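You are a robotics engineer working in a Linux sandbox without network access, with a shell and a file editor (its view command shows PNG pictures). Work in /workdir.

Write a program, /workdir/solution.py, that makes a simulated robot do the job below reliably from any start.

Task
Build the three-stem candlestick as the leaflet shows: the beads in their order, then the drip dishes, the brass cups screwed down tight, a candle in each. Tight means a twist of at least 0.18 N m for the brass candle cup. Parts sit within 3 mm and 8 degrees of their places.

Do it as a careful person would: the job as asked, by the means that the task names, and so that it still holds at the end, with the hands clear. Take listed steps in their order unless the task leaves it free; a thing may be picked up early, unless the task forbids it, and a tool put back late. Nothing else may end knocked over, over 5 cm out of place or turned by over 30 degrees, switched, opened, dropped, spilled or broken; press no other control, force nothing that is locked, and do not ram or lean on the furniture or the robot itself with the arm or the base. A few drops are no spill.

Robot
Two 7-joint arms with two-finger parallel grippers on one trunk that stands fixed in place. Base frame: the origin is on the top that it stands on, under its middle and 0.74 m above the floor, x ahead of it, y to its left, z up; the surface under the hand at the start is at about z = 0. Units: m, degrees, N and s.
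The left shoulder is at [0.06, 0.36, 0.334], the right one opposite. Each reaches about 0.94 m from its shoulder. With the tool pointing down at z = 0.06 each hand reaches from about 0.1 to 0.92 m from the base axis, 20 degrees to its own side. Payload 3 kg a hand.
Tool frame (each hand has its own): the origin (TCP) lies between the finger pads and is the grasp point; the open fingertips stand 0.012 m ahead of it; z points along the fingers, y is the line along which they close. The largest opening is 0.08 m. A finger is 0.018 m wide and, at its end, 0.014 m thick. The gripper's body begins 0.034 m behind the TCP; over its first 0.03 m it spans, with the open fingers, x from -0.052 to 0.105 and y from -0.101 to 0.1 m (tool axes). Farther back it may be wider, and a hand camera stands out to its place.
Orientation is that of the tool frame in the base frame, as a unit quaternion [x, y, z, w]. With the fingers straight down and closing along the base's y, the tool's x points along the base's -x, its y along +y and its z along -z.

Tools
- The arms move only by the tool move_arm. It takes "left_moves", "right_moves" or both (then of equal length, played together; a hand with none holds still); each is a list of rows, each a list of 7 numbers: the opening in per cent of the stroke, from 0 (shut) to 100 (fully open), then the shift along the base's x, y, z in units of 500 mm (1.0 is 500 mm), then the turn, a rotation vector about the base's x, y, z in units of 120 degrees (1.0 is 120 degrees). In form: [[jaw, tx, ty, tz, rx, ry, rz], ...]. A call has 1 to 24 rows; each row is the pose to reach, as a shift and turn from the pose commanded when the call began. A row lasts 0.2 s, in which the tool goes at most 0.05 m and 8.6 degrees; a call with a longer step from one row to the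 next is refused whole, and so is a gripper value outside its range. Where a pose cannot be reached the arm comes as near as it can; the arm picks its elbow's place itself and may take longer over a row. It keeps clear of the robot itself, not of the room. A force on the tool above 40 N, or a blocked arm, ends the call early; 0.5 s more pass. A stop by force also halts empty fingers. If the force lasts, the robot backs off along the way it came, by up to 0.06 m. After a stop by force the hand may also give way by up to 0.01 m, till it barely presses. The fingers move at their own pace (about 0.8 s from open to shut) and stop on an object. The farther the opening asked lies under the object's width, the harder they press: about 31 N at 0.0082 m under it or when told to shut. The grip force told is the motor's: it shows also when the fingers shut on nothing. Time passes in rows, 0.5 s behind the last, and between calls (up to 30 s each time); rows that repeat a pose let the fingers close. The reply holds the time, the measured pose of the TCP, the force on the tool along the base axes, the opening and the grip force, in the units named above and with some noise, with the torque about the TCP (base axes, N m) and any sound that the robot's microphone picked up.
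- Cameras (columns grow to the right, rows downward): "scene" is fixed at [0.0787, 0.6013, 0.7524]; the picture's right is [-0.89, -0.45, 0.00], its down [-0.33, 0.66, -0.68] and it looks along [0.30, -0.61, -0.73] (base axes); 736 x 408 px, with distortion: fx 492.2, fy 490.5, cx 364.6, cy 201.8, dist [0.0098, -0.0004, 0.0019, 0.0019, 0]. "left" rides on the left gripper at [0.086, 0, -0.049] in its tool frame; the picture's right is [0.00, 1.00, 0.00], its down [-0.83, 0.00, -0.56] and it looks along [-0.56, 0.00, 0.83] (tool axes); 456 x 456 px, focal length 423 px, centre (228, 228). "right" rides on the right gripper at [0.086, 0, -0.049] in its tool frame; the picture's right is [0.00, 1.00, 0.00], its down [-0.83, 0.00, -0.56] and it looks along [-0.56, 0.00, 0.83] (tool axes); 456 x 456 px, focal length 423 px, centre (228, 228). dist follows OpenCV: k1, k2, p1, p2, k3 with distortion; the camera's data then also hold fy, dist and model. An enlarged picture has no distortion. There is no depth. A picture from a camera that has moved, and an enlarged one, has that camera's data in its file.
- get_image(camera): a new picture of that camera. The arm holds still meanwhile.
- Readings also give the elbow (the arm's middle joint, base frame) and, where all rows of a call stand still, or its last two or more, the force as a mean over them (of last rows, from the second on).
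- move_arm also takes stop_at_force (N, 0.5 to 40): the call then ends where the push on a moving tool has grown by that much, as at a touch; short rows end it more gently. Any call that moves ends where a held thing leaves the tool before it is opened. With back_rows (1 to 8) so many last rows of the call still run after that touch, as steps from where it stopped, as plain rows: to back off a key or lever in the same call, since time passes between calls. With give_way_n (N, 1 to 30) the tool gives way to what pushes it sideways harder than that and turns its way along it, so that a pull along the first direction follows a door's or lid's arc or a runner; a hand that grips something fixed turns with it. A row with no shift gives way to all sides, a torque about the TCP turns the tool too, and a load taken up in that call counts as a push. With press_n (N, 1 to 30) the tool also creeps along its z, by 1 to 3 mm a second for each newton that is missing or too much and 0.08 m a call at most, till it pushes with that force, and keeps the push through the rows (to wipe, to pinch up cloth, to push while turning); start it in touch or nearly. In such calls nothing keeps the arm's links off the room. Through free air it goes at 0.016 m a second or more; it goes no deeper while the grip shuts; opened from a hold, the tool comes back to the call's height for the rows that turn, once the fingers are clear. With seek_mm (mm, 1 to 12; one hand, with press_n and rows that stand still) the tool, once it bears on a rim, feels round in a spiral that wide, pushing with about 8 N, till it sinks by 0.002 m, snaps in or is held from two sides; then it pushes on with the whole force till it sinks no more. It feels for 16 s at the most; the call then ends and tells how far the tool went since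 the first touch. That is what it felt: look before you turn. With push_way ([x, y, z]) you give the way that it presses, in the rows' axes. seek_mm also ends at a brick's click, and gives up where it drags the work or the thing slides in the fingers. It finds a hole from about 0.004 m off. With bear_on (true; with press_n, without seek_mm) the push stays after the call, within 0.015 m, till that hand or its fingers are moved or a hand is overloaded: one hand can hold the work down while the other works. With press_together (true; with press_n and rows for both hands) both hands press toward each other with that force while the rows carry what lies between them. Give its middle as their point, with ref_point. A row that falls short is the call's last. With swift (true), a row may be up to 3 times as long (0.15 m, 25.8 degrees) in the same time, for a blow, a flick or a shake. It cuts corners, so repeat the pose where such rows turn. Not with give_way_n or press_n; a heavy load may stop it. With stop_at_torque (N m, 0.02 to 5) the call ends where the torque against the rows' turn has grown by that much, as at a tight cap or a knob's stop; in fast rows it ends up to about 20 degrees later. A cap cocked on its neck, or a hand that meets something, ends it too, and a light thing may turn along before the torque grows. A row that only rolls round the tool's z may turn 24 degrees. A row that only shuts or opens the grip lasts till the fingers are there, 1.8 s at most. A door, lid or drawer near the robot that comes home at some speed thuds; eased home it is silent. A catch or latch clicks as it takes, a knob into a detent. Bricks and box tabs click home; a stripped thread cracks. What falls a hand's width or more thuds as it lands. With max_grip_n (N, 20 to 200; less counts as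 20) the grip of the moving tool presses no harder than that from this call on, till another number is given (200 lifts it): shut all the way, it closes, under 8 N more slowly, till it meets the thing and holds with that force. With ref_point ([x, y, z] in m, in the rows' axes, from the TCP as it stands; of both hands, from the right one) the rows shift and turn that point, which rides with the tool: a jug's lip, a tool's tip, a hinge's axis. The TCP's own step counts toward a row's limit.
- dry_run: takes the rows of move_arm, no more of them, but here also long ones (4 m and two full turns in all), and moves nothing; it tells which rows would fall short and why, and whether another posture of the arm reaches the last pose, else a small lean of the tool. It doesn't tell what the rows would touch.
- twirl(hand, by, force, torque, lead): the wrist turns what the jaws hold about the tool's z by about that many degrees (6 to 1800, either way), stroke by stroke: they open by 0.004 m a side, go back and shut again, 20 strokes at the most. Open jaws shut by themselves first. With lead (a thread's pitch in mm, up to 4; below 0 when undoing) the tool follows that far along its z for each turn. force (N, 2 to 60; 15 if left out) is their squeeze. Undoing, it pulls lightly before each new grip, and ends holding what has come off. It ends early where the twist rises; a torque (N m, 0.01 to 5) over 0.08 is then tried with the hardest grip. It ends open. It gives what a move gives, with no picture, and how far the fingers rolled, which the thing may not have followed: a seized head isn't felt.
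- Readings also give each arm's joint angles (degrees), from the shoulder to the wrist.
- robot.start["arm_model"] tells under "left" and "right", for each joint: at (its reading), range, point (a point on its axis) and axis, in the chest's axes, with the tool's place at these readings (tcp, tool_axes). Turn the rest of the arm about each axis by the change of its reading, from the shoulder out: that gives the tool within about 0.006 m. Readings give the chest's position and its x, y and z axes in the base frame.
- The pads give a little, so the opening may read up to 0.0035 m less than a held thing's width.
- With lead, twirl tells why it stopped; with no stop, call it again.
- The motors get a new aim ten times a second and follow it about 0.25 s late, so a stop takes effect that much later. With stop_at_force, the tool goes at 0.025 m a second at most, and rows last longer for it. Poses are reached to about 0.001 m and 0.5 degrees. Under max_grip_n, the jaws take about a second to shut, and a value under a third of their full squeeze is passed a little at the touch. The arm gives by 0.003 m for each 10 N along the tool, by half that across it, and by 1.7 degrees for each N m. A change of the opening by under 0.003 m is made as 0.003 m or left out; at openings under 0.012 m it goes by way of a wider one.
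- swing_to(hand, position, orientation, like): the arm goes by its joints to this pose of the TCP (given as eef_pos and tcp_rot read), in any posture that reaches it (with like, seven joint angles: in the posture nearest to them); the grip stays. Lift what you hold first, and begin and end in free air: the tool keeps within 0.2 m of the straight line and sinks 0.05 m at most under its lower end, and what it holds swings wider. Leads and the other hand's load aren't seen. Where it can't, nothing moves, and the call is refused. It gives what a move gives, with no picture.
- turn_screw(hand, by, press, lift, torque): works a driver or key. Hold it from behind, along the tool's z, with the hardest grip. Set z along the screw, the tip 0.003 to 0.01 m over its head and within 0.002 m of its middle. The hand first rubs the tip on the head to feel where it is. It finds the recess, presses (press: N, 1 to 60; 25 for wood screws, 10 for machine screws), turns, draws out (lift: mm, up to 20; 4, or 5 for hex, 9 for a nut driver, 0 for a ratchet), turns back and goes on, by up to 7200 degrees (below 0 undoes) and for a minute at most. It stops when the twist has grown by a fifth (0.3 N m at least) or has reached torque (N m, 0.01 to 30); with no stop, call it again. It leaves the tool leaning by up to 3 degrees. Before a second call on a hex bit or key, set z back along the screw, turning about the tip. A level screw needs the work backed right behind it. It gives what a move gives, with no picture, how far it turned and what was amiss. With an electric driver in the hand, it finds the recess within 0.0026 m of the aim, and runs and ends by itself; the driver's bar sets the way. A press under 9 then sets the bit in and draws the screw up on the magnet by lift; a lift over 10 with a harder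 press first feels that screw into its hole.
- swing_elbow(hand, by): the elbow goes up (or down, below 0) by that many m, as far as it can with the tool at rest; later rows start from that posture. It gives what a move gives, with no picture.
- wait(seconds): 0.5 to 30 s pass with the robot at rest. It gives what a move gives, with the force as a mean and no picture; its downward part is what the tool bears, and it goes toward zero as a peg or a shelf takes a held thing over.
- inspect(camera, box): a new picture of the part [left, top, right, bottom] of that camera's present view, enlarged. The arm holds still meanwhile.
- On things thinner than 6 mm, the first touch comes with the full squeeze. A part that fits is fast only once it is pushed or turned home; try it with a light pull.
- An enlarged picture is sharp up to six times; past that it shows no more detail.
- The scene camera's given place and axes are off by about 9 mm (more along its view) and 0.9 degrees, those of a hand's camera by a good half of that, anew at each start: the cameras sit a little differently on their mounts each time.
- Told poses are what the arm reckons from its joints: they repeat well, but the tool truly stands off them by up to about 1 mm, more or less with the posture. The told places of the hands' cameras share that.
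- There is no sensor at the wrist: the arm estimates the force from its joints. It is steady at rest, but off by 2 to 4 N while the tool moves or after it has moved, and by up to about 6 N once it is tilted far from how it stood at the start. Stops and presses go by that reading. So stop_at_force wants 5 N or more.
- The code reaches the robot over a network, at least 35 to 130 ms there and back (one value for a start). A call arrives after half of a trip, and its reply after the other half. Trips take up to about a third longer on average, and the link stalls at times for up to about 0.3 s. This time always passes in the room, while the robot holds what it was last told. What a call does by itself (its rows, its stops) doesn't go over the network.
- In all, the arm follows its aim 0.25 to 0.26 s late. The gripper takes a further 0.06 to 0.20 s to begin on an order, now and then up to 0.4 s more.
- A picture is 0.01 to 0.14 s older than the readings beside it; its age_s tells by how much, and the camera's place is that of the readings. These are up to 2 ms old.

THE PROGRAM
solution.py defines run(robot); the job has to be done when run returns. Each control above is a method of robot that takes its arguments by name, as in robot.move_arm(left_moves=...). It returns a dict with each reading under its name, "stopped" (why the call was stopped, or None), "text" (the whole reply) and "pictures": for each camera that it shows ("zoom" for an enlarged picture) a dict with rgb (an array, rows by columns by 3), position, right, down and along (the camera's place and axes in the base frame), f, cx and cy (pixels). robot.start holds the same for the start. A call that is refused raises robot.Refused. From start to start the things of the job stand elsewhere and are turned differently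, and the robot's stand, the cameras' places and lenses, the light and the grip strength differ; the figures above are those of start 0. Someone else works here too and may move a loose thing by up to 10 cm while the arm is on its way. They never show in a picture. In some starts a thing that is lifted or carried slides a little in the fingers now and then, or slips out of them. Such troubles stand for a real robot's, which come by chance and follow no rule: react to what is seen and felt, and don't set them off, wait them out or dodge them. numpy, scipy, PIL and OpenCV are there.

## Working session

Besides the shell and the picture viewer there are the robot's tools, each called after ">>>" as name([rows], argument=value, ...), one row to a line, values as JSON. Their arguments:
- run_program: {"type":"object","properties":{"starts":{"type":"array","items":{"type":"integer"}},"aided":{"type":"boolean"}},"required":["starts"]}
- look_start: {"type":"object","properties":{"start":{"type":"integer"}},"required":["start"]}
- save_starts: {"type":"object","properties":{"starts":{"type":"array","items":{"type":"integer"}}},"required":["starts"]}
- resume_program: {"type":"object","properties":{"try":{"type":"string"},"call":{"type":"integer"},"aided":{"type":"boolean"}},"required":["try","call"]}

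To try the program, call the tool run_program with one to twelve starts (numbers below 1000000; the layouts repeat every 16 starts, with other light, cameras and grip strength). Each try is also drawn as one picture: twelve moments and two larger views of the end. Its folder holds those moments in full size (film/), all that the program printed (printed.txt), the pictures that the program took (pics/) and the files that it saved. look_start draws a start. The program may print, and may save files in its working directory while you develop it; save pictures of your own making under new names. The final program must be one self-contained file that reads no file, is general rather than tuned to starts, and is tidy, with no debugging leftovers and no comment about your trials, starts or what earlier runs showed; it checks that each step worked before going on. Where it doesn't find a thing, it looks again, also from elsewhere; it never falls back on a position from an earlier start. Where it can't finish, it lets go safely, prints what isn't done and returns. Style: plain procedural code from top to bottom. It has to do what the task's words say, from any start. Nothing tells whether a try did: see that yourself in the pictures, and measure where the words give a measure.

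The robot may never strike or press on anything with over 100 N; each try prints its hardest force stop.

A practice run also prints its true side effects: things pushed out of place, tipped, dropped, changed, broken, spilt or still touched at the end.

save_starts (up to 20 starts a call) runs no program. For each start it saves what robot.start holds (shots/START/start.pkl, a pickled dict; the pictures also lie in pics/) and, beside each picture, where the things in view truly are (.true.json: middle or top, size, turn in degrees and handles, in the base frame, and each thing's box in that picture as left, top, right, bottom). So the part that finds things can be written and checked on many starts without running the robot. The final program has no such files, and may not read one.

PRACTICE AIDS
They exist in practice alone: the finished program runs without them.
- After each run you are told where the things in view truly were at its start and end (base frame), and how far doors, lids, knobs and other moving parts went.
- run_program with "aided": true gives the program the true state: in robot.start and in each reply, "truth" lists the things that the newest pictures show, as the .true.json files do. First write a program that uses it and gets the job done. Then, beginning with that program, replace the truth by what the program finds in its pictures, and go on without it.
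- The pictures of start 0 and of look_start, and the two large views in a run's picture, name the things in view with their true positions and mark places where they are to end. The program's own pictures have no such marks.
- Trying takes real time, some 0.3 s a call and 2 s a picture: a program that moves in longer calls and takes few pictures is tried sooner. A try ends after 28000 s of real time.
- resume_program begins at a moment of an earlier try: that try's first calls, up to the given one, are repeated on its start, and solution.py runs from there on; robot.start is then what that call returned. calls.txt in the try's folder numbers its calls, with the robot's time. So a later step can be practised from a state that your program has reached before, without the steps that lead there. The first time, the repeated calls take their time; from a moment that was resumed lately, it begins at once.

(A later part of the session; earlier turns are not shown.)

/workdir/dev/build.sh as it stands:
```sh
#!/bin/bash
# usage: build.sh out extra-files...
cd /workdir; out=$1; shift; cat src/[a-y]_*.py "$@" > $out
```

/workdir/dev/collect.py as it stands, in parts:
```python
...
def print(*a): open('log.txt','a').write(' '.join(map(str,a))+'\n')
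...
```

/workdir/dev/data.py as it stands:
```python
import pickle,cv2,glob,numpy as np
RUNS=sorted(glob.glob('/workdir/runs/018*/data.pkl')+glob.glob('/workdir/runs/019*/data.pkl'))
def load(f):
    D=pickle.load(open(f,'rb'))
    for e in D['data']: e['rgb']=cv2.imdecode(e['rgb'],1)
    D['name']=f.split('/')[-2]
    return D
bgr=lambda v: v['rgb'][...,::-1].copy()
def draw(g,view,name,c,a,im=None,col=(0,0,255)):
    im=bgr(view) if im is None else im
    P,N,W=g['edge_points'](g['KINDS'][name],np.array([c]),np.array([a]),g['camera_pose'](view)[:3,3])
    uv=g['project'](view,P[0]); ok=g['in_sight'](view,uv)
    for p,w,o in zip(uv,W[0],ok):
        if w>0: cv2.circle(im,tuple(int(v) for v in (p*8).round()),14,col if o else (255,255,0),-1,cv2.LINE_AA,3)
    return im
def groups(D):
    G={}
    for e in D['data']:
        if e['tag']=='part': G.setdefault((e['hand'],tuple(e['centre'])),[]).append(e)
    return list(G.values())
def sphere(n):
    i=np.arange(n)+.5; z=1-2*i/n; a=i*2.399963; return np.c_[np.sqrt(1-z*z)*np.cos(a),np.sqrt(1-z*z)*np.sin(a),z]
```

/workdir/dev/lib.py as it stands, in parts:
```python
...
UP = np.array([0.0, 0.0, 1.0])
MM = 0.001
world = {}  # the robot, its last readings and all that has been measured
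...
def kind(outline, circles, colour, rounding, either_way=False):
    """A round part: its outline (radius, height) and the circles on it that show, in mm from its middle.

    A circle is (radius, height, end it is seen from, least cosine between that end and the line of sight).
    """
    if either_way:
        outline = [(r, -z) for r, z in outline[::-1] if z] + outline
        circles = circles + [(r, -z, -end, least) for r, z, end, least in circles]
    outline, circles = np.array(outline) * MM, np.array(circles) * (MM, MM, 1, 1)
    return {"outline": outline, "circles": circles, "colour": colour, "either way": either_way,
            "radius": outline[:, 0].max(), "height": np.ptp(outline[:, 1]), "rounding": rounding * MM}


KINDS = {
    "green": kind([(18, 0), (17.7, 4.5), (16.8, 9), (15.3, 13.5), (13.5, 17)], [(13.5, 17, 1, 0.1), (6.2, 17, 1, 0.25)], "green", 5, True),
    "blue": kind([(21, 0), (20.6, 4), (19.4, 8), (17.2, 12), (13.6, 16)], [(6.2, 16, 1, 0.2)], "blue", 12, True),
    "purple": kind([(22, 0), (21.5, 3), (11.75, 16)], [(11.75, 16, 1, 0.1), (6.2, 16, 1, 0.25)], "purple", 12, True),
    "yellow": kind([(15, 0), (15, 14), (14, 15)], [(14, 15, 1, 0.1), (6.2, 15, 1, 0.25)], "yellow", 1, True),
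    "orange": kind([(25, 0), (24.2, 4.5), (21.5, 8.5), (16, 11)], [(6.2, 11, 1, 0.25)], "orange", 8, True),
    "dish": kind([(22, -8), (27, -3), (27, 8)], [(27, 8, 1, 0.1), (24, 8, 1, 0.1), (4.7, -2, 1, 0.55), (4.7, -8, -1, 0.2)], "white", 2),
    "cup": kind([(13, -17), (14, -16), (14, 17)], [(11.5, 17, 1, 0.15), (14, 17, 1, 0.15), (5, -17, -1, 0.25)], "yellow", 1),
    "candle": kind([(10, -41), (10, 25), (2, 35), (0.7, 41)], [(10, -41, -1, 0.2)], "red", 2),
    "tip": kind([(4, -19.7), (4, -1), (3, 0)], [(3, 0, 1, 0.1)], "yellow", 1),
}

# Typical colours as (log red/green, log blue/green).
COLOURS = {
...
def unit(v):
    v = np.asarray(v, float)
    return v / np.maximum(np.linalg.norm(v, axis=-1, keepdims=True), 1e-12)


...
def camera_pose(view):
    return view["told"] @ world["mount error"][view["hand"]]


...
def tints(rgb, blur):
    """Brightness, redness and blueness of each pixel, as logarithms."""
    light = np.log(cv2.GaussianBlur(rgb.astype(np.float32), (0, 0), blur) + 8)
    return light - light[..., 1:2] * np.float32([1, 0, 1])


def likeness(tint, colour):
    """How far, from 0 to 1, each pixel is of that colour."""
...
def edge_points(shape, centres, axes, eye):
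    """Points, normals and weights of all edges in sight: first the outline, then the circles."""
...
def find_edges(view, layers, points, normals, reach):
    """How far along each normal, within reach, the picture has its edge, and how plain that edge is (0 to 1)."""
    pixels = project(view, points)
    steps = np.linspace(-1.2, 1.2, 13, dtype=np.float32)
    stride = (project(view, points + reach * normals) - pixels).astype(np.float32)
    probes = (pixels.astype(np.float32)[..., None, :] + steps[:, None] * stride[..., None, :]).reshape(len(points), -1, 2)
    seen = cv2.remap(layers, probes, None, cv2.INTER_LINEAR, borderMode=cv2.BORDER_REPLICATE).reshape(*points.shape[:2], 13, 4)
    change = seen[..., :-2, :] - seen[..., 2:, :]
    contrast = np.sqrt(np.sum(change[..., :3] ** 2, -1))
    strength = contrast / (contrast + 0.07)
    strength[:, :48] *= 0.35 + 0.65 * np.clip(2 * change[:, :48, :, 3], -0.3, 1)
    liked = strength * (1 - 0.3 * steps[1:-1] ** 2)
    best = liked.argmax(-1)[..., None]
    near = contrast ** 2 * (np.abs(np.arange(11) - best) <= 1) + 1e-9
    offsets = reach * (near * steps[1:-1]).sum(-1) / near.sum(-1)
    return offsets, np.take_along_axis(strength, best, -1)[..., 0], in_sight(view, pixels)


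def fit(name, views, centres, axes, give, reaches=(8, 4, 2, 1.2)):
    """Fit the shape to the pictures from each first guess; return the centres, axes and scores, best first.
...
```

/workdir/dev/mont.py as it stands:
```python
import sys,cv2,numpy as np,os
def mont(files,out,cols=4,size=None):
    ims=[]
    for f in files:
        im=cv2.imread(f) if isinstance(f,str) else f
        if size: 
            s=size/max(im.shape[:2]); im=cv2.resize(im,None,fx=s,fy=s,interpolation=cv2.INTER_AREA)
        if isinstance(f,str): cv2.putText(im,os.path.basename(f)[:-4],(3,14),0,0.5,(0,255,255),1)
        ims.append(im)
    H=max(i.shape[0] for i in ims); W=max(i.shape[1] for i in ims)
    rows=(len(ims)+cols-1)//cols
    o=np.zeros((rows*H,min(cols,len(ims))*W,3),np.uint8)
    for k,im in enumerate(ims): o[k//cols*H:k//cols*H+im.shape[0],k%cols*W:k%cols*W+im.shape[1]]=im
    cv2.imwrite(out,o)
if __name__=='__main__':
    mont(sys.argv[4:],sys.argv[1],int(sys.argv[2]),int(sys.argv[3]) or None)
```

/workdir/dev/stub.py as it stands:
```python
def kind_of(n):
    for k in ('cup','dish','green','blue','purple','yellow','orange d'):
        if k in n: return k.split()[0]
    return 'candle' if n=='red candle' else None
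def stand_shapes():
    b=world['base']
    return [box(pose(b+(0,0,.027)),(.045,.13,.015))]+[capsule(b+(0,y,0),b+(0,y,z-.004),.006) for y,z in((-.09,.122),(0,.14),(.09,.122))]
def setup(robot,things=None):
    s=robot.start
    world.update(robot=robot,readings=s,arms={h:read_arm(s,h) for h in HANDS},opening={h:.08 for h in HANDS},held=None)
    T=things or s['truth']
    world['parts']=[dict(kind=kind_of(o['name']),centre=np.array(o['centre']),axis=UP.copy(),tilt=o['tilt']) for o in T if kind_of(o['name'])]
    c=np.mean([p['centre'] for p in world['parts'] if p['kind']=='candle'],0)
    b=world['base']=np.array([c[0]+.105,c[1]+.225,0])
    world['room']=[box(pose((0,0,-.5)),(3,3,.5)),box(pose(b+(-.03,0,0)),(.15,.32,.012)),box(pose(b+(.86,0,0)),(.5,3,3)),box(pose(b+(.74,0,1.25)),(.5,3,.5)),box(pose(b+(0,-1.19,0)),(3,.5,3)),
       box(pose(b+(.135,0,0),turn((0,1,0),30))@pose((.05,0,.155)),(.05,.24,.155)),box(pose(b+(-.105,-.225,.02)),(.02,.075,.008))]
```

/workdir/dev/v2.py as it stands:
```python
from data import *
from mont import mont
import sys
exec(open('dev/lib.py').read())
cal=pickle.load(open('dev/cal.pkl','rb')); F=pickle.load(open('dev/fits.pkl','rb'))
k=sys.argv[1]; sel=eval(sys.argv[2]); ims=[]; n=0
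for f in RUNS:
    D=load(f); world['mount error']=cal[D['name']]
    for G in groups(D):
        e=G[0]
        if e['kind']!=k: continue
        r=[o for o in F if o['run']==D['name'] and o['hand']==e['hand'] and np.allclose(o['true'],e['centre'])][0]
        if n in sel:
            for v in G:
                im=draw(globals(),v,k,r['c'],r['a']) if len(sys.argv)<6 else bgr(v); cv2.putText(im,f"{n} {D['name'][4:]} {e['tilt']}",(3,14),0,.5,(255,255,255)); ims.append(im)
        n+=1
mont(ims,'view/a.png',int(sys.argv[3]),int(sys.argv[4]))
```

View /workdir/view/a.png

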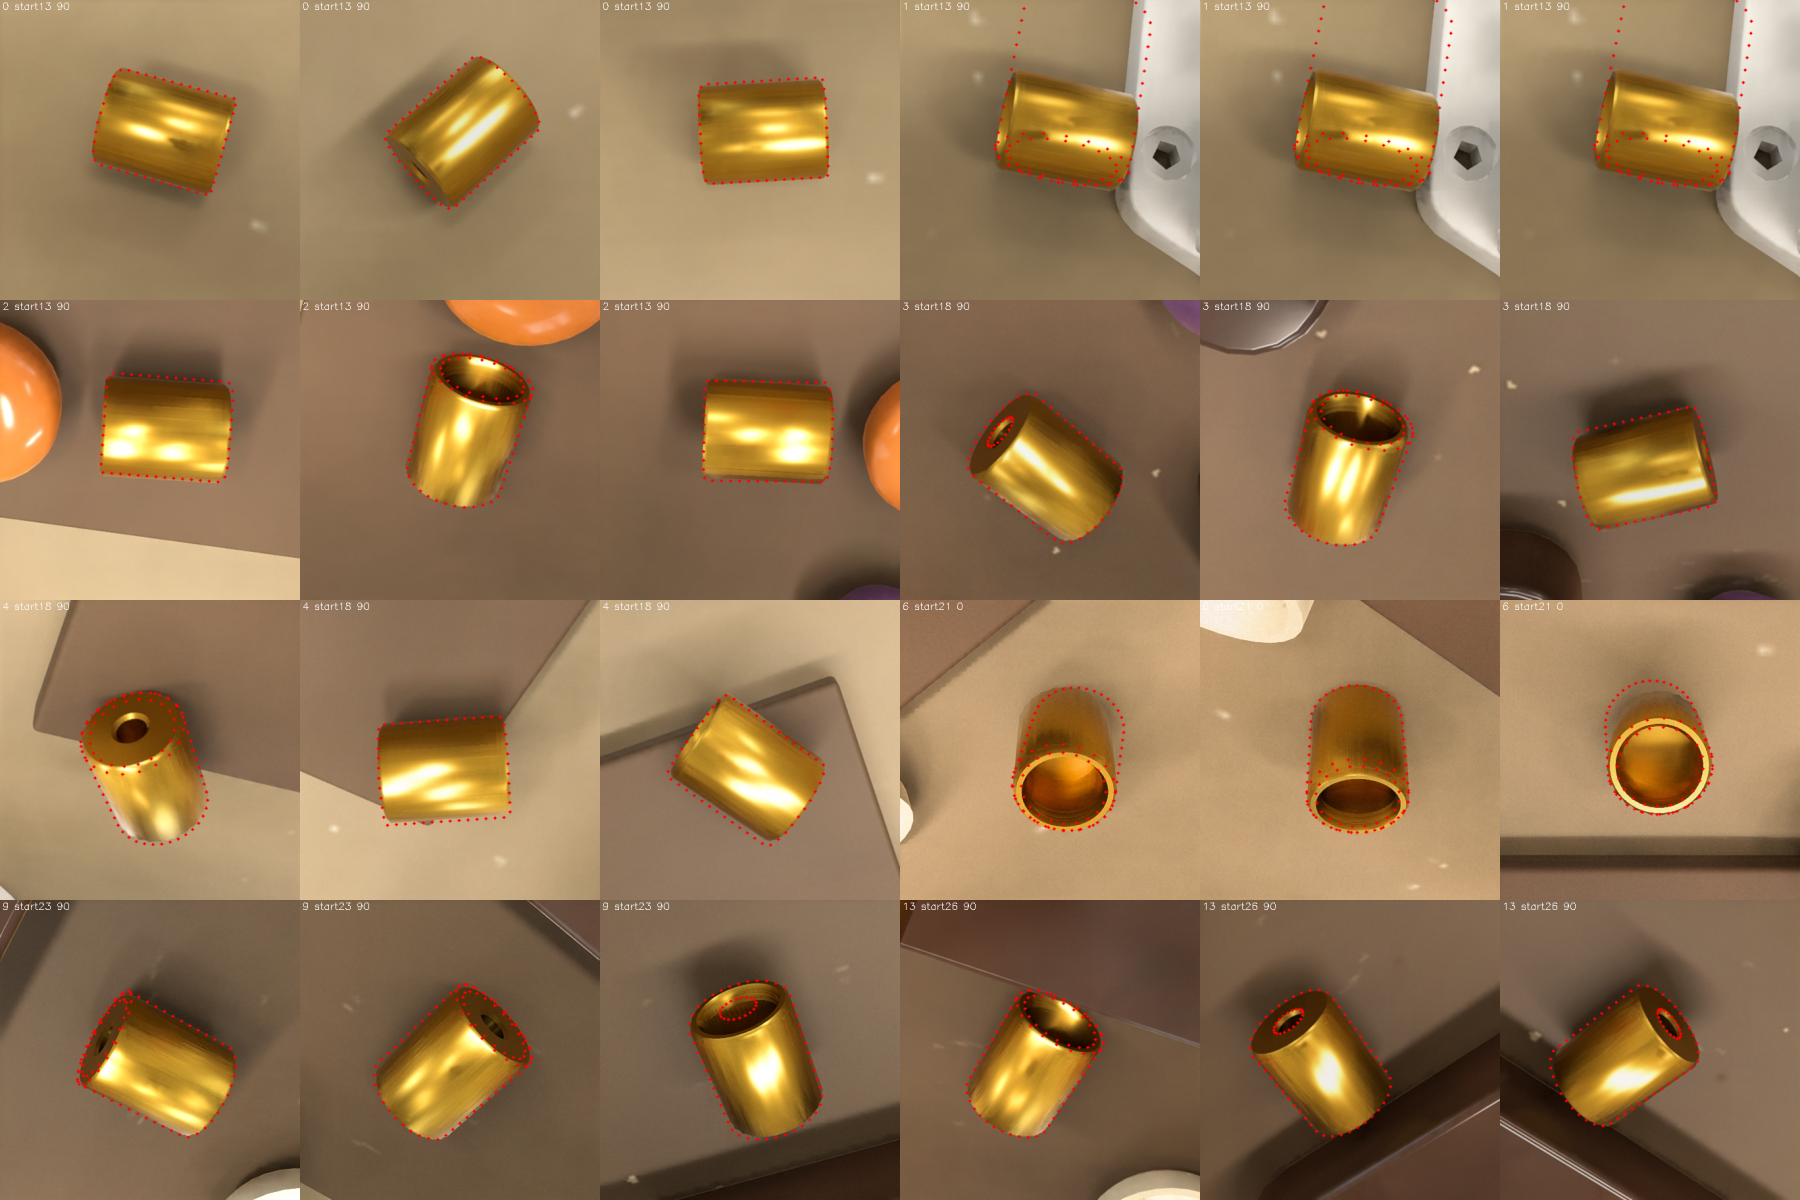

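```bash
cd /workdir && python dev/v2.py cup "[0,3,6,13]" 4 456 bare && cp view/a.png view/b.png && python dev/v2.py blue "[0,3,10,13]" 6 300 && cp view/a.png view/c.png && python dev/v2.py candle "[0,4]" 6 300 bare && python -c "
import cv2,numpy as np
cv2.imwrite('view/a.png',np.vstack([cv2.imread('view/c.png'),cv2.imread('view/a.png')]))"
```

```text
(no output)
```

View /workdir/view/b.png

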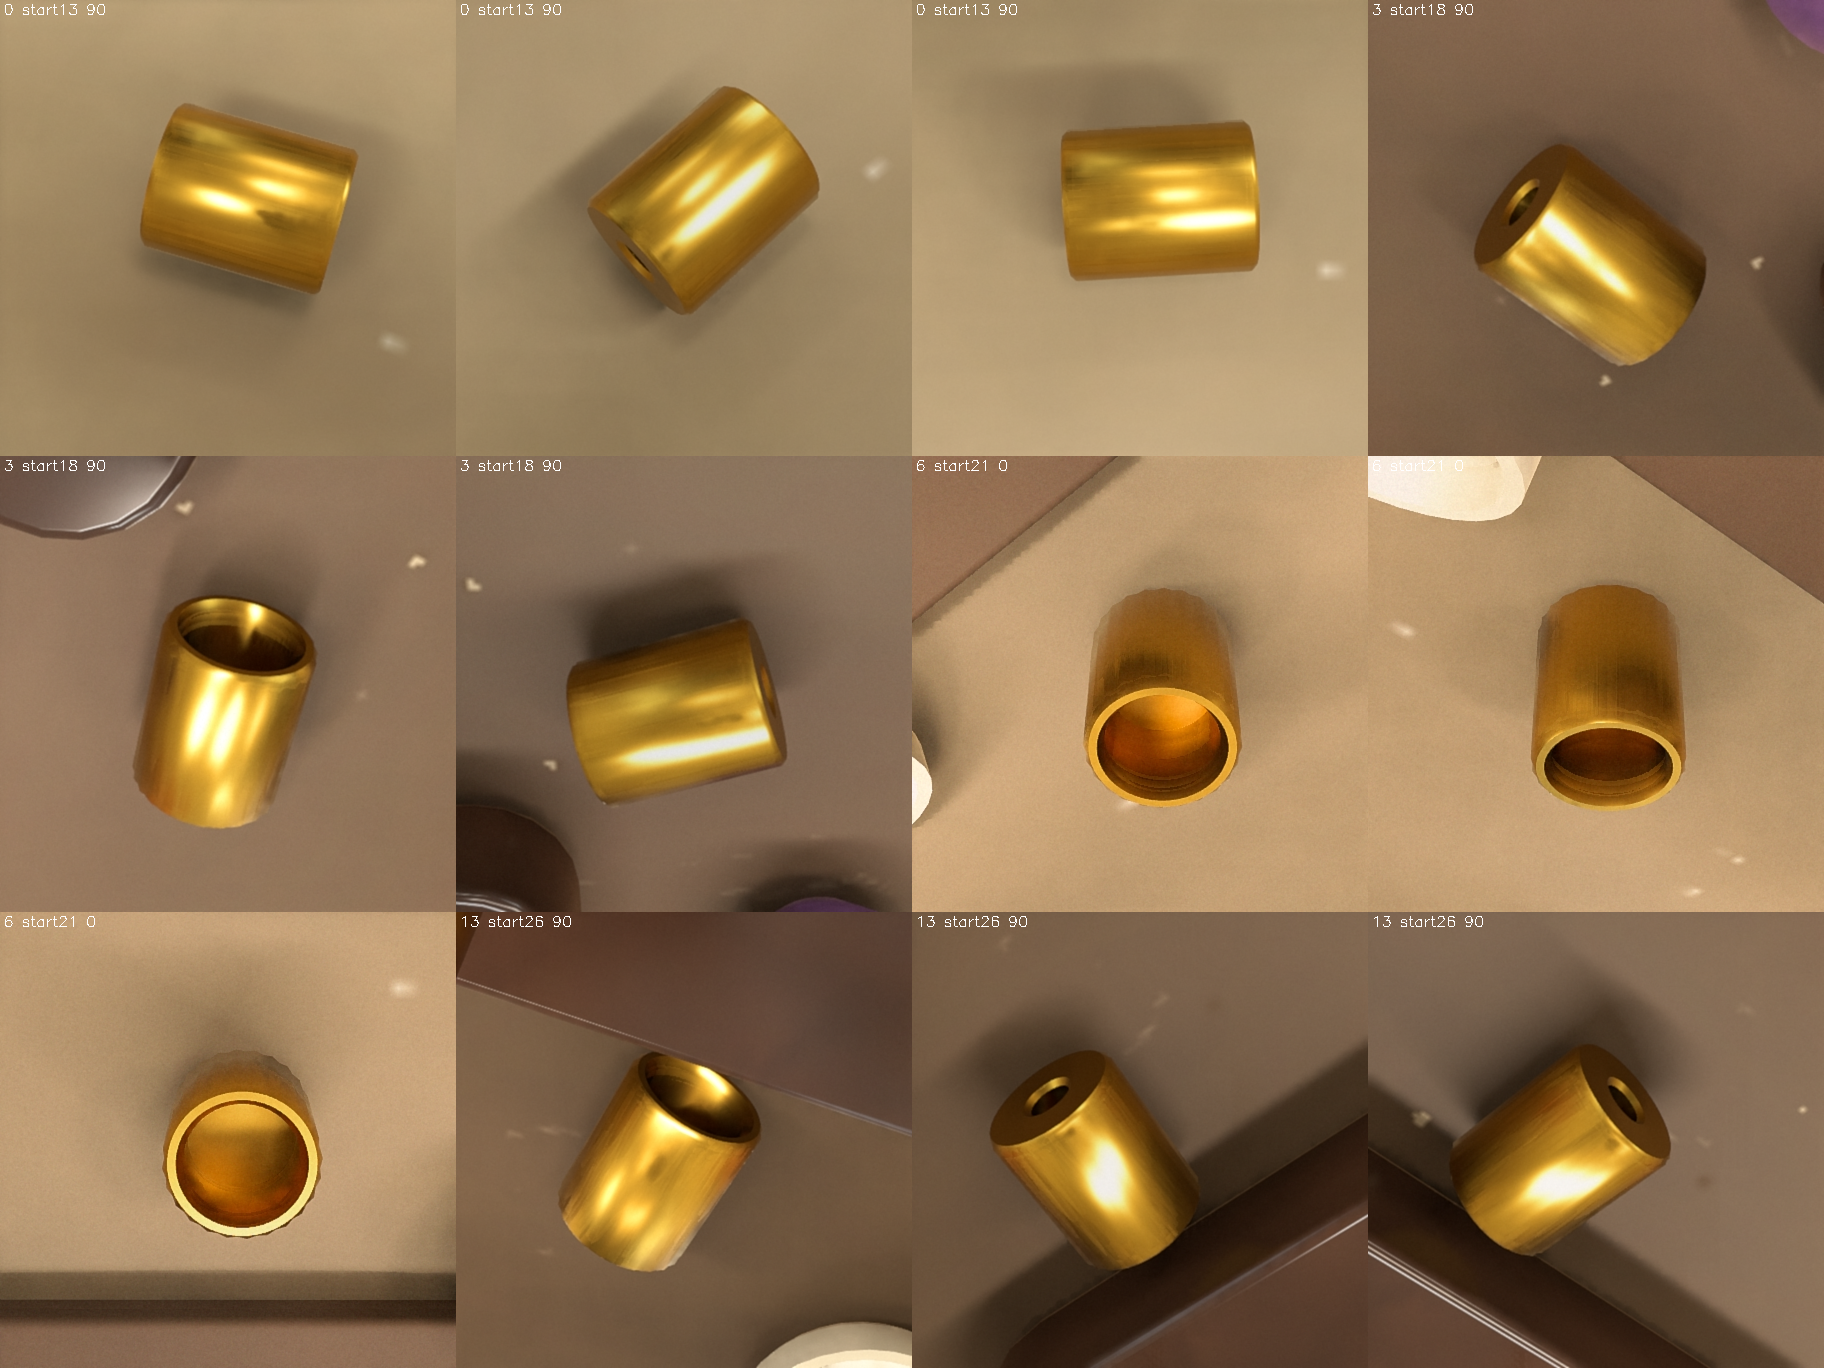

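View /workdir/view/a.png

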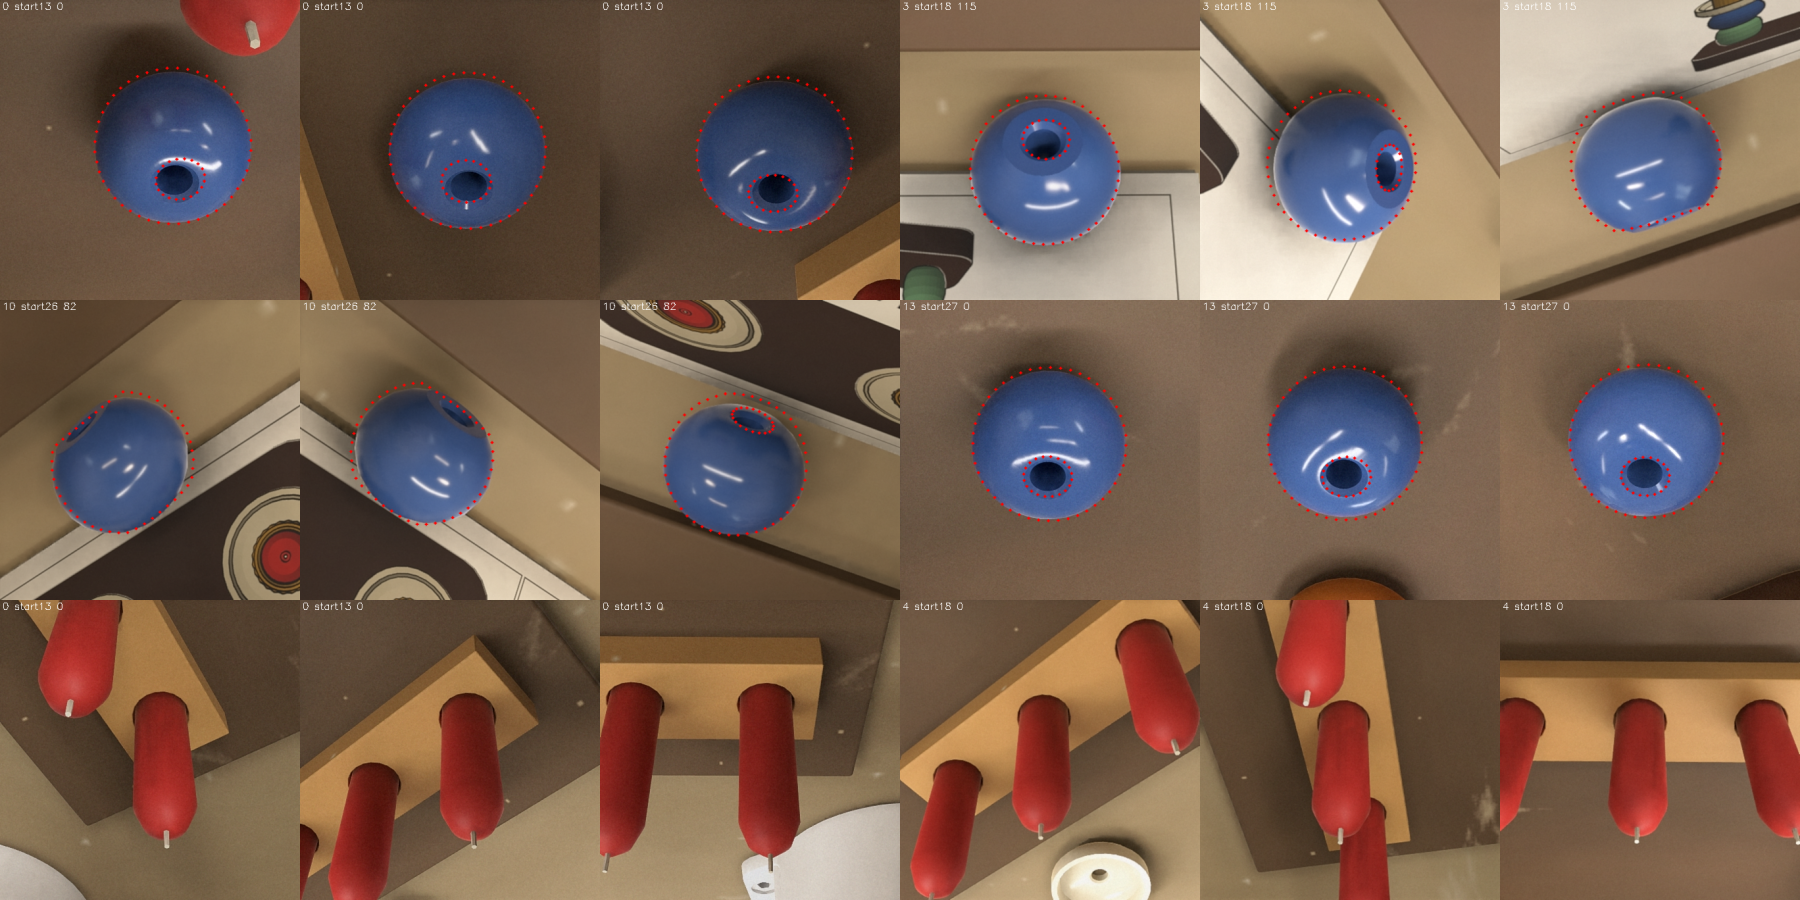

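```bash
cd /workdir && python - <<'E'
s=open('src/b_kinds.py').read()
a=s.index('KINDS = {'); b=s.index('# Typical')
s=s[:a]+'''KINDS = {
    "green": kind([(18, 0), (17.7, 4.5), (16.8, 9), (15.3, 13.5), (13.5, 17)], [(13.5, 17, 1, 0.1), (6.2, 17, 1, 0.25)], "green", 5, True),
    "blue": kind([(21, 0), (20.4, 4), (18.8, 8), (15.8, 12), (11, 16)], [(6.2, 16, 1, 0.2)], "blue", 12, True),
    "purple": kind([(22, 0), (21.5, 3), (11.75, 16)], [(11.75, 16, 1, 0.1), (6.2, 16, 1, 0.25)], "purple", 12, True),
    "yellow": kind([(15, 0), (15, 14), (14, 15)], [(14, 15, 1, 0.1), (6.2, 15, 1, 0.25)], "yellow", 1, True),
    "orange": kind([(25, 0), (24.2, 4.5), (21.5, 8.5), (16, 11)], [(6.2, 11, 1, 0.25)], "orange", 8, True),
    "dish": kind([(22, -8), (27, -3), (27, 8)], [(27, 8, 1, 0.1), (24, 8, 1, 0.1), (4.7, -2, 1, 0.55), (4.7, -8, -1, 0.2)], "white", 2),
    "cup": kind([(13, -17), (13.9, -16), (13.9, 15), (13, 17)], [(11.5, 17, 1, 0.15), (13, 17, 1, 0.15), (5.3, -17, -1, 0.2), (13, -17, -1, 0.15)], "yellow", 1),
    "candle": kind([(10, -41), (10, 31), (8, 36), (3, 41)], [(10, -41, -1, 0.2)], "red", 2),
    "tip": kind([(4, -19.7), (4, -1), (3, 0)], [(3, 0, 1, 0.1)], "yellow", 1),
}

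'''+s[b:]
open('src/b_kinds.py','w').write(s)
E
dev/build.sh dev/lib.py dev/stub.py
cat > dev/t6.py <<'E'
# refine profiles by coordinate descent on the fit score, poses refitted
from data import *
import sys,time
exec(open('dev/lib.py').read())
np.set_printoptions(precision=2,suppress=True,linewidth=200)
cal=pickle.load(open('dev/cal.pkl','rb')); F=pickle.load(open('dev/fits.pkl','rb'))
k=sys.argv[1]; items=[]
for f in RUNS:
    D=load(f); world['mount error']=cal[D['name']]
    for G in groups(D):
        e=G[0]
        if e['kind']!=k or (k=='cup' and e['centre'][0]<.05): continue
        r=[o for o in F if o['run']==D['name'] and o['hand']==e['hand'] and np.allclose(o['true'],e['centre'])][0]
        if e['tilt']==0: c,a,s=fit(k,G,e['centre'],UP,(.01,.01,.0003,.002),(3,1.5,1))
        else: c,a,s=fit(k,G,e['centre'],np.array([r['a'],-r['a']]),(.01,.01,.002,1),(3,1.5,1))
        items.append((D['name'],G,c[0],a[0])); 
        if k=='cup': print(D['name'],e['tilt'],s,a[0])
sh=KINDS[k]; R=[];C=[[] for _ in sh['circles']]
for name,G,c,a in items:
    world['mount error']=cal[name]
    for v in G:
        t=tints(v['rgb'],1.); L=np.dstack([t,likeness(t,sh['colour'])]).astype(np.float32)
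        P,N,W=edge_points(sh,c[None],a[None],camera_pose(v)[:3,3]); o,st,seen=find_edges(v,L,P,N,(4 if k=='candle' else 1.5)*MM)
        P,N,W,o,st,seen=P[0],N[0],W[0],o[0],st[0],seen[0]
        al=N[:48]@a; sup=(np.sqrt(1-al[:,None]**2)*sh['outline'][:,0]+al[:,None]*sh['outline'][:,1]).max(1)
        ok=(st[:48]>.4)&seen[:48]; R.append(np.c_[np.degrees(np.arcsin(np.abs(al) if sh['either way'] else al)),o[:48]*1000,sup*1000][ok])
        for i in range(len(C)):
            j=slice(48+20*i,68+20*i); rad=unit(P[j]-c-np.outer((P[j]-c)@a,a))
            C[i].append(np.c_[np.sum(N[j]*rad,1),N[j]@a,o[j]*1000,st[j]][(W[j]>.9)&seen[j]])
R=np.vstack(R)
for lo in range(-90,90,10):
    m=(R[:,0]>=lo)&(R[:,0]<lo+10)
    if m.sum()>3: print(lo,m.sum(),'angle',R[m,0].mean().round(1),'off',np.percentile(R[m,1],[25,50,75]),'support',np.median(R[m,1]+R[m,2]).round(2))
for ci,X in zip(sh['circles'],C):
    X=np.vstack(X)
    if len(X): w=X[:,3]**2; d=np.linalg.lstsq(X[:,:2]*w[:,None],X[:,2]*w,rcond=None)[0]; print(ci*(1000,1000,1,1),len(X),'dr,dz',d,'strength',X[:,3].mean().round(2),'sd',(X[:,2]-X[:,:2]@d).std().round(2))
E
for k in green blue purple yellow orange dish cup candle; do echo == $k; python dev/t6.py $k; done
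```

```text
== green
0 444 angle 4.2 off [0.06 0.2  0.4 ] support 18.22
10 754 angle 15.0 off [0.29 0.44 0.67] support 18.96
20 592 angle 26.0 off [0.01 0.35 0.52] support 19.98
30 338 angle 36.1 off [-0.61 -0.4  -0.26] support 20.48
40 55 angle 41.8 off [-0.48 -0.38 -0.31] support 20.98
50 28 angle 55.3 off [-0.33 -0.27 -0.12] support 21.36
60 36 angle 66.1 off [-0.14 -0.01  0.04] support 20.87
70 34 angle 75.7 off [-0.4   0.    0.12] support 19.7
80 19 angle 84.0 off [-0.56 -0.2   0.1 ] support 18.2
[13.5 17.   1.   0.1] 840 dr,dz [-0.16 -0.12] strength 0.77 sd 0.46
[ 6.2  17.    1.    0.25] 840 dr,dz [-0.58  0.09] strength 0.72 sd 0.43
[ 13.5 -17.   -1.    0.1] 40 dr,dz [-0.33 -0.08] strength 0.79 sd 0.29
[  6.2  -17.    -1.     0.25] 20 dr,dz [-0.17 -0.  ] strength 0.59 sd 0.34
== blue
0 514 angle 6.6 off [-0.43 -0.2   0.03] support 20.66
10 323 angle 15.7 off [-0.34 -0.19  0.05] support 20.54
20 776 angle 24.7 off [-0.32 -0.14  0.11] support 20.28
30 516 angle 35.9 off [-0.35 -0.18  0.03] support 19.79
40 33 angle 44.5 off [-0.82 -0.15  0.01] support 19.54
50 37 angle 51.9 off [-0.62 -0.2   0.11] support 19.14
60 10 angle 66.3 off [-0.98 -0.38 -0.29] support 18.72
70 18 angle 74.5 off [-0.89 -0.71 -0.37] support 17.51
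80 13 angle 83.7 off [-0.43 -0.28  0.1 ] support 16.94
[ 6.2 16.   1.   0.2] 880 dr,dz [-0.37  0.08] strength 0.76 sd 0.42
[  6.2 -16.   -1.    0.2] 20 dr,dz [-0.23 -0.24] strength 0.79 sd 0.31
== purple
0 209 angle 6.1 off [-0.05  0.09  0.32] support 21.98
10 203 angle 14.8 off [0.04 0.32 0.59] support 21.8
20 339 angle 25.4 off [0.36 0.67 0.95] support 21.31
30 319 angle 35.6 off [-0.    0.33  0.7 ] support 19.43
40 8 angle 40.6 off [0.04 0.06 0.95] support 19.38
60 5 angle 66.1 off [-0.1  -0.04 -0.03] support 19.24
70 8 angle 74.5 off [-0.42 -0.13 -0.01] support 18.19
80 17 angle 84.9 off [-0.37 -0.28 -0.02] support 16.25
[11.75 16.    1.    0.1 ] 420 dr,dz [ 0.38 -0.21] strength 0.74 sd 0.35
[ 6.2  16.    1.    0.25] 420 dr,dz [-0.38 -0.03] strength 0.76 sd 0.38
[ 11.75 -16.    -1.     0.1 ] 20 dr,dz [ 0.58 -0.52] strength 0.68 sd 0.18
[  6.2  -16.    -1.     0.25] 20 dr,dz [-0.79  0.77] strength 0.8 sd 0.62
== yellow
0 474 angle 1.1 off [-0.09  0.02  0.07] support 15.06
10 127 angle 15.5 off [-0.35 -0.11 -0.01] support 18.06
20 194 angle 25.8 off [-0.41 -0.3  -0.07] support 19.31
30 150 angle 36.2 off [-0.75 -0.68 -0.41] support 19.72
40 57 angle 45.0 off [-0.78 -0.67 -0.49] support 19.84
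50 29 angle 55.4 off [-0.68 -0.6  -0.42] support 19.74
60 40 angle 64.4 off [-0.4  -0.36 -0.28] support 19.23
70 41 angle 74.4 off [-0.26 -0.08  0.01] support 18.2
80 36 angle 84.1 off [-0.5  -0.29  0.04] support 16.16
[14.  15.   1.   0.1] 360 dr,dz [ 0.15 -0.49] strength 0.81 sd 0.72
[ 6.2  15.    1.    0.25] 325 dr,dz [-0.45  0.15] strength 0.75 sd 0.42
[ 14.  -15.   -1.    0.1] 40 dr,dz [-0.5   0.32] strength 0.83 sd 0.71
[  6.2  -15.    -1.     0.25] 40 dr,dz [-0.18  0.02] strength 0.76 sd 0.29
== orange
0 180 angle 5.8 off [0.01 0.11 0.34] support 25.0
10 219 angle 14.2 off [0.35 0.41 0.65] support 24.98
20 323 angle 25.1 off [0.35 0.57 0.67] support 24.33
30 234 angle 35.9 off [-0.2   0.03  0.12] support 22.33
40 9 angle 40.5 off [-0.3  -0.29 -0.12] support 21.58
[ 6.2  11.    1.    0.25] 420 dr,dz [-0.31  0.22] strength 0.79 sd 0.28
== dish
-80 9 angle -72.9 off [-1.3  -1.06 -1.04] support 12.96
-70 15 angle -62.5 off [-1.48 -1.42 -1.38] support 15.91
-60 34 angle -55.2 off [-1.39 -1.12 -0.64] support 18.22
-50 86 angle -44.5 off [-1.25 -0.87 -0.25] support 20.52
-40 49 angle -34.6 off [-1.44 -1.24 -0.81] support 22.85
-30 344 angle -24.7 off [-1.17 -1.05 -0.85] support 24.74
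-20 239 angle -15.0 off [-0.82 -0.63 -0.43] support 26.22
-10 426 angle -3.7 off [-0.39 -0.18  0.03] support 26.92
0 413 angle 3.6 off [-0.05  0.06  0.21] support 27.46
10 246 angle 15.3 off [-0.08  0.03  0.13] support 28.14
20 329 angle 24.9 off [-0.09  0.02  0.11] support 27.86
30 566 angle 36.2 off [-0.12 -0.02  0.08] support 26.38
40 226 angle 42.5 off [-0.08  0.01  0.08] support 25.52
50 116 angle 55.0 off [-0.08  0.01  0.09] support 22.07
60 68 angle 64.5 off [-0.06  0.07  0.21] support 18.74
70 39 angle 72.6 off [-0.06  0.04  0.25] support 16.32
80 10 angle 81.0 off [0.1  0.31 0.46] support 12.43
[27.   8.   1.   0.1] 1420 dr,dz [ 0.08 -0.24] strength 0.86 sd 0.31
[24.   8.   1.   0.1] 1420 dr,dz [-0.04  0.25] strength 0.58 sd 0.54
[ 4.7  -2.    1.    0.55] 1140 dr,dz [-0.21 -1.18] strength 0.85 sd 0.21
== cup
018_start13 90 [0.23 0.23] [-0.06  1.    0.02]
018_start13 90 [0.36 0.31] [ 0.99  0.12 -0.  ]
019_start18 90 [0.44 0.39] [ 0.29 -0.96  0.  ]
019_start18 90 [0.36 0.3 ] [-0.83 -0.55  0.01]
019_start18 0 [0.57] [0. 0. 1.]
019_start21 0 [0.53] [0. 0. 1.]
019_start21 90 [0.4  0.39] [ 0.14 -0.99 -0.  ]
019_start21 90 [0.29 0.26] [-0.93 -0.38  0.01]
019_start23 90 [0.57 0.53] [-1.    0.04 -0.  ]
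019_start23 90 [0.27 0.27] [ 0.16 -0.99  0.  ]
019_start23 90 [0.42 0.36] [0.07 1.   0.  ]
019_start24 90 [0.54 0.51] [ 0.64  0.77 -0.  ]
019_start26 90 [0.65 0.56] [ 0.99 -0.14  0.  ]
019_start26 90 [0.41 0.36] [-0.87  0.49  0.01]
019_start26 90 [0.35 0.31] [0.03 1.   0.02]
019_start27 90 [0.52 0.44] [ 0.77 -0.64  0.  ]
019_start27 90 [0.46 0.43] [ 0.88 -0.47  0.01]
019_start27 90 [0.32 0.29] [-0.27 -0.96 -0.02]
019_start30 90 [0.52 0.43] [-0.21 -0.98  0.01]
019_start30 90 [0.53 0.43] [-0.76  0.64 -0.  ]
019_start30 90 [0.36 0.3 ] [0.81 0.59 0.  ]
-90 120 angle -85.3 off [-0.62 -0.08  0.05] support 17.66
-80 126 angle -74.9 off [-0.2  -0.01  0.1 ] support 19.78
-70 90 angle -65.4 off [-0.18 -0.05  0.06] support 20.8
-60 86 angle -54.6 off [-0.17 -0.06 -0.01] support 21.3
-50 132 angle -43.8 off [-0.45 -0.19 -0.04] support 20.88
-40 35 angle -34.9 off [-0.65 -0.39 -0.19] support 20.12
-30 16 angle -26.3 off [-1.32 -0.81 -0.59] support 18.56
-20 10 angle -17.1 off [-1.35 -0.67 -0.41] support 17.27
-10 779 angle -0.1 off [-1.06 -0.78 -0.5 ] support 13.12
0 529 angle 0.3 off [-0.95 -0.6  -0.47] support 13.31
10 27 angle 15.0 off [-1.33 -0.68 -0.34] support 16.37
20 118 angle 24.3 off [-0.89 -0.45 -0.12] support 18.36
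30 50 angle 36.3 off [-0.36 -0.24 -0.11] support 20.39
40 78 angle 45.0 off [-0.22 -0.11 -0.05] support 21.06
50 96 angle 55.5 off [-0.11 -0.05  0.01] support 21.31
60 124 angle 64.4 off [-0.16 -0.06  0.01] support 20.9
70 90 angle 75.1 off [-0.28 -0.08  0.05] support 19.56
80 161 angle 86.3 off [-0.28 -0.06  0.07] support 17.62
[11.5  17.    1.    0.15] 360 dr,dz [0.05 0.08] strength 0.92 sd 0.33
[13.   17.    1.    0.15] 360 dr,dz [-0.16  0.  ] strength 0.9 sd 0.37
[  5.3 -17.   -1.    0.2] 203 dr,dz [-0.35  0.03] strength 0.88 sd 0.45
[ 13.   -17.    -1.     0.15] 264 dr,dz [-0.01  0.07] strength 0.89 sd 0.21
== candle
-20 8 angle -12.9 off [-3.87 -3.82 -3.02] support 14.64
-10 1302 angle -0.2 off [-0.39 -0.24 -0.08] support 9.81
0 819 angle 0.5 off [-0.44 -0.24 -0.08] support 9.81
10 47 angle 15.0 off [-1.12 -0.92 -0.81] support 17.71
20 238 angle 22.9 off [-0.98 -0.79 -0.61] support 20.2
30 136 angle 36.6 off [-0.87 -0.66 -0.38] support 27.37
40 136 angle 42.0 off [-3.1  -0.55 -0.24] support 29.18
```

```bash
cd /workdir && python - <<'E'
s=open('src/b_kinds.py').read()
a=s.index('KINDS = {'); b=s.index('# Typical')
s=s[:a]+'''KINDS = {
    "green": kind([(18, 0), (17.9, 5), (16.5, 11.5), (13.2, 17)], [(13.3, 17, 1, 0.1), (5.7, 17, 1, 0.25)], "green", 5, True),
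    "blue": kind([(20.9, 0), (20.2, 4), (18.6, 8), (15.6, 12), (10.6, 16)], [(5.8, 16, 1, 0.2)], "blue", 12, True),
    "purple": kind([(22, 0), (21.5, 4.2), (12.1, 16)], [(12.1, 16, 1, 0.1), (5.8, 16, 1, 0.25)], "purple", 12, True),
    "yellow": kind([(15, 0), (15, 13), (13, 15)], [(13.2, 15, 1, 0.1), (5.8, 15, 1, 0.25)], "yellow", 2, True),
    "orange": kind([(25, 0), (24.5, 4.6), (21, 8.6), (16, 11)], [(5.8, 11, 1, 0.25)], "orange", 8, True),
    "dish": kind([(18.5, -8), (27, -0.8), (27, 8)], [(27, 8, 1, 0.1), (24, 8, 1, 0.1), (4.5, -3.2, 1, 0.55), (4.5, -8, -1, 0.2)], "white", 2),
    "cup": kind([(13, -17), (13.4, -16), (13.4, 15.5), (12.9, 17)], [(11.5, 17, 1, 0.15), (12.9, 17, 1, 0.15), (5, -17, -1, 0.2), (13, -17, -1, 0.15)], "yellow", 1),
    "candle": kind([(9.8, -41), (9.8, 28), (7.8, 35), (2.5, 40.5)], [(9.8, -41, -1, 0.2)], "red", 2),
    "tip": kind([(4, -19.7), (4, -1), (3, 0)], [(3, 0, 1, 0.1)], "yellow", 1),
}

'''+s[b:]
open('src/b_kinds.py','w').write(s)
E
dev/build.sh dev/lib.py dev/stub.py; for k in green purple yellow dish candle; do echo == $k; python dev/t6.py $k | cut -c1-100; done
cat > dev/v3.py <<'E'
from data import *
from mont import mont
ims=[]
for f in RUNS[0:8:2]:
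    D=load(f)
    ims+=[bgr(e) for e in D['data'] if e['tag']=='survey'][:5]
mont(ims,'view/a.png',5,360)
E
python dev/v3.py
```

```text
== green
0 493 angle 2.8 off [-0.04  0.09  0.24] support 18.21
10 590 angle 13.8 off [-0.02  0.13  0.31] support 18.86
20 565 angle 25.4 off [-0.01  0.21  0.42] support 20.05
30 494 angle 34.1 off [-0.3  -0.11  0.03] support 20.34
40 42 angle 42.4 off [-0.29 -0.13 -0.05] support 20.99
50 27 angle 54.9 off [-0.26 -0.17 -0.  ] support 21.35
60 36 angle 65.9 off [-0.1   0.07  0.11] support 20.87
70 34 angle 75.7 off [-0.32  0.09  0.16] support 19.64
80 18 angle 84.4 off [-0.64 -0.28  0.32] support 18.08
[13.3 17.   1.   0.1] 840 dr,dz [-0.01 -0.15] strength 0.77 sd 0.42
[ 5.7  17.    1.    0.25] 840 dr,dz [-0.58 -0.58] strength 0.78 sd 0.66
[ 13.3 -17.   -1.    0.1] 40 dr,dz [-0.27 -0.15] strength 0.79 sd 0.22
[  5.7  -17.    -1.     0.25] 22 dr,dz [ 0.23 -0.03] strength 0.61 sd 0.43
== purple
0 244 angle 5.7 off [-0.05  0.08  0.31] support 21.98
10 174 angle 15.1 off [-0.24  0.04  0.29] support 21.86
20 330 angle 25.3 off [0.02 0.2  0.39] support 21.44
30 301 angle 36.4 off [-0.32 -0.02  0.1 ] support 19.52
40 9 angle 41.0 off [-0.24 -0.12  0.33] support 19.46
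70 17 angle 76.1 off [-0.55 -0.02  0.04] support 18.09
80 10 angle 87.8 off [-0.57 -0.36 -0.1 ] support 16.0
[12.1 16.   1.   0.1] 420 dr,dz [ 0.08 -0.13] strength 0.74 sd 0.37
[ 5.8  16.    1.    0.25] 420 dr,dz [-0.3  -0.26] strength 0.79 sd 0.53
[ 12.1 -16.   -1.    0.1] 20 dr,dz [ 0.23 -0.13] strength 0.67 sd 0.22
[  5.8  -16.    -1.     0.25] 20 dr,dz [-0.72  1.38] strength 0.83 sd 0.48
== yellow
0 461 angle 1.3 off [-0.06  0.02  0.08] support 15.06
10 119 angle 15.5 off [-0.05  0.04  0.26] support 18.06
20 200 angle 25.8 off [0.   0.09 0.31] support 19.27
30 165 angle 36.3 off [-0.27 -0.09  0.05] support 19.69
40 60 angle 45.1 off [-0.25 -0.04  0.  ] support 19.77
50 36 angle 54.5 off [-0.06 -0.01  0.03] support 19.74
60 34 angle 64.0 off [-0.06 -0.01  0.05] support 19.19
70 45 angle 74.8 off [-0.04  0.04  0.1 ] support 18.03
80 29 angle 84.5 off [-0.39 -0.25  0.02] support 15.86
[13.2 15.   1.   0.1] 380 dr,dz [ 0.35 -0.04] strength 0.77 sd 0.49
[ 5.8  15.    1.    0.25] 360 dr,dz [-0.32 -0.14] strength 0.78 sd 0.56
[ 13.2 -15.   -1.    0.1] 20 dr,dz [-0.3  -0.02] strength 0.82 sd 0.17
[  5.8  -15.    -1.     0.25] 20 dr,dz [ 0.25 -0.11] strength 0.79 sd 0.27
== dish
-80 5 angle -71.4 off [-1.29 -1.03 -1.  ] support 12.29
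-70 16 angle -62.4 off [-0.96 -0.84 -0.73] support 15.12
-60 53 angle -52.7 off [-0.29  0.16  0.43] support 17.91
-50 88 angle -45.0 off [-0.14  0.11  0.3 ] support 19.92
-40 59 angle -34.6 off [-0.36 -0.24 -0.11] support 22.54
-30 364 angle -24.8 off [-0.22 -0.13  0.01] support 24.69
-20 236 angle -14.9 off [-0.18 -0.08  0.09] support 26.19
-10 413 angle -4.0 off [-0.22 -0.01  0.11] support 26.94
0 368 angle 3.5 off [-0.03  0.09  0.22] support 27.47
10 282 angle 14.9 off [-0.07  0.04  0.14] support 28.15
20 338 angle 24.8 off [-0.09  0.01  0.09] support 27.86
30 577 angle 36.2 off [-0.13 -0.03  0.06] support 26.35
40 233 angle 42.6 off [-0.09 -0.02  0.05] support 25.49
50 126 angle 54.5 off [-0.06 -0.    0.06] support 22.13
60 85 angle 65.7 off [-0.06  0.03  0.15] support 18.43
70 22 angle 76.0 off [-0.07  0.04  0.14] support 13.96
[27.   8.   1.   0.1] 1423 dr,dz [ 0.09 -0.25] strength 0.86 sd 0.27
[24.   8.   1.   0.1] 1422 dr,dz [-0.12  0.33] strength 0.58 sd 0.49
[ 4.5  -3.2   1.    0.55] 1156 dr,dz [-0.05 -0.13] strength 0.86 sd 0.27
== candle
-20 19 angle -13.0 off [-3.96 -3.91 -3.75] support 14.73
-10 1322 angle -0.3 off [-0.24 -0.02  0.12] support 9.84
0 766 angle 0.6 off [-0.2  -0.01  0.15] support 9.84
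10 253 angle 15.4 off [-0.18 -0.02  0.13] support 17.07
20 92 angle 24.8 off [-0.34 -0.15  0.03] support 21.67
30 144 angle 36.5 off [-0.11  0.05  0.22] support 27.2
40 128 angle 41.7 off [-2.45  0.11  0.34] support 29.07
```

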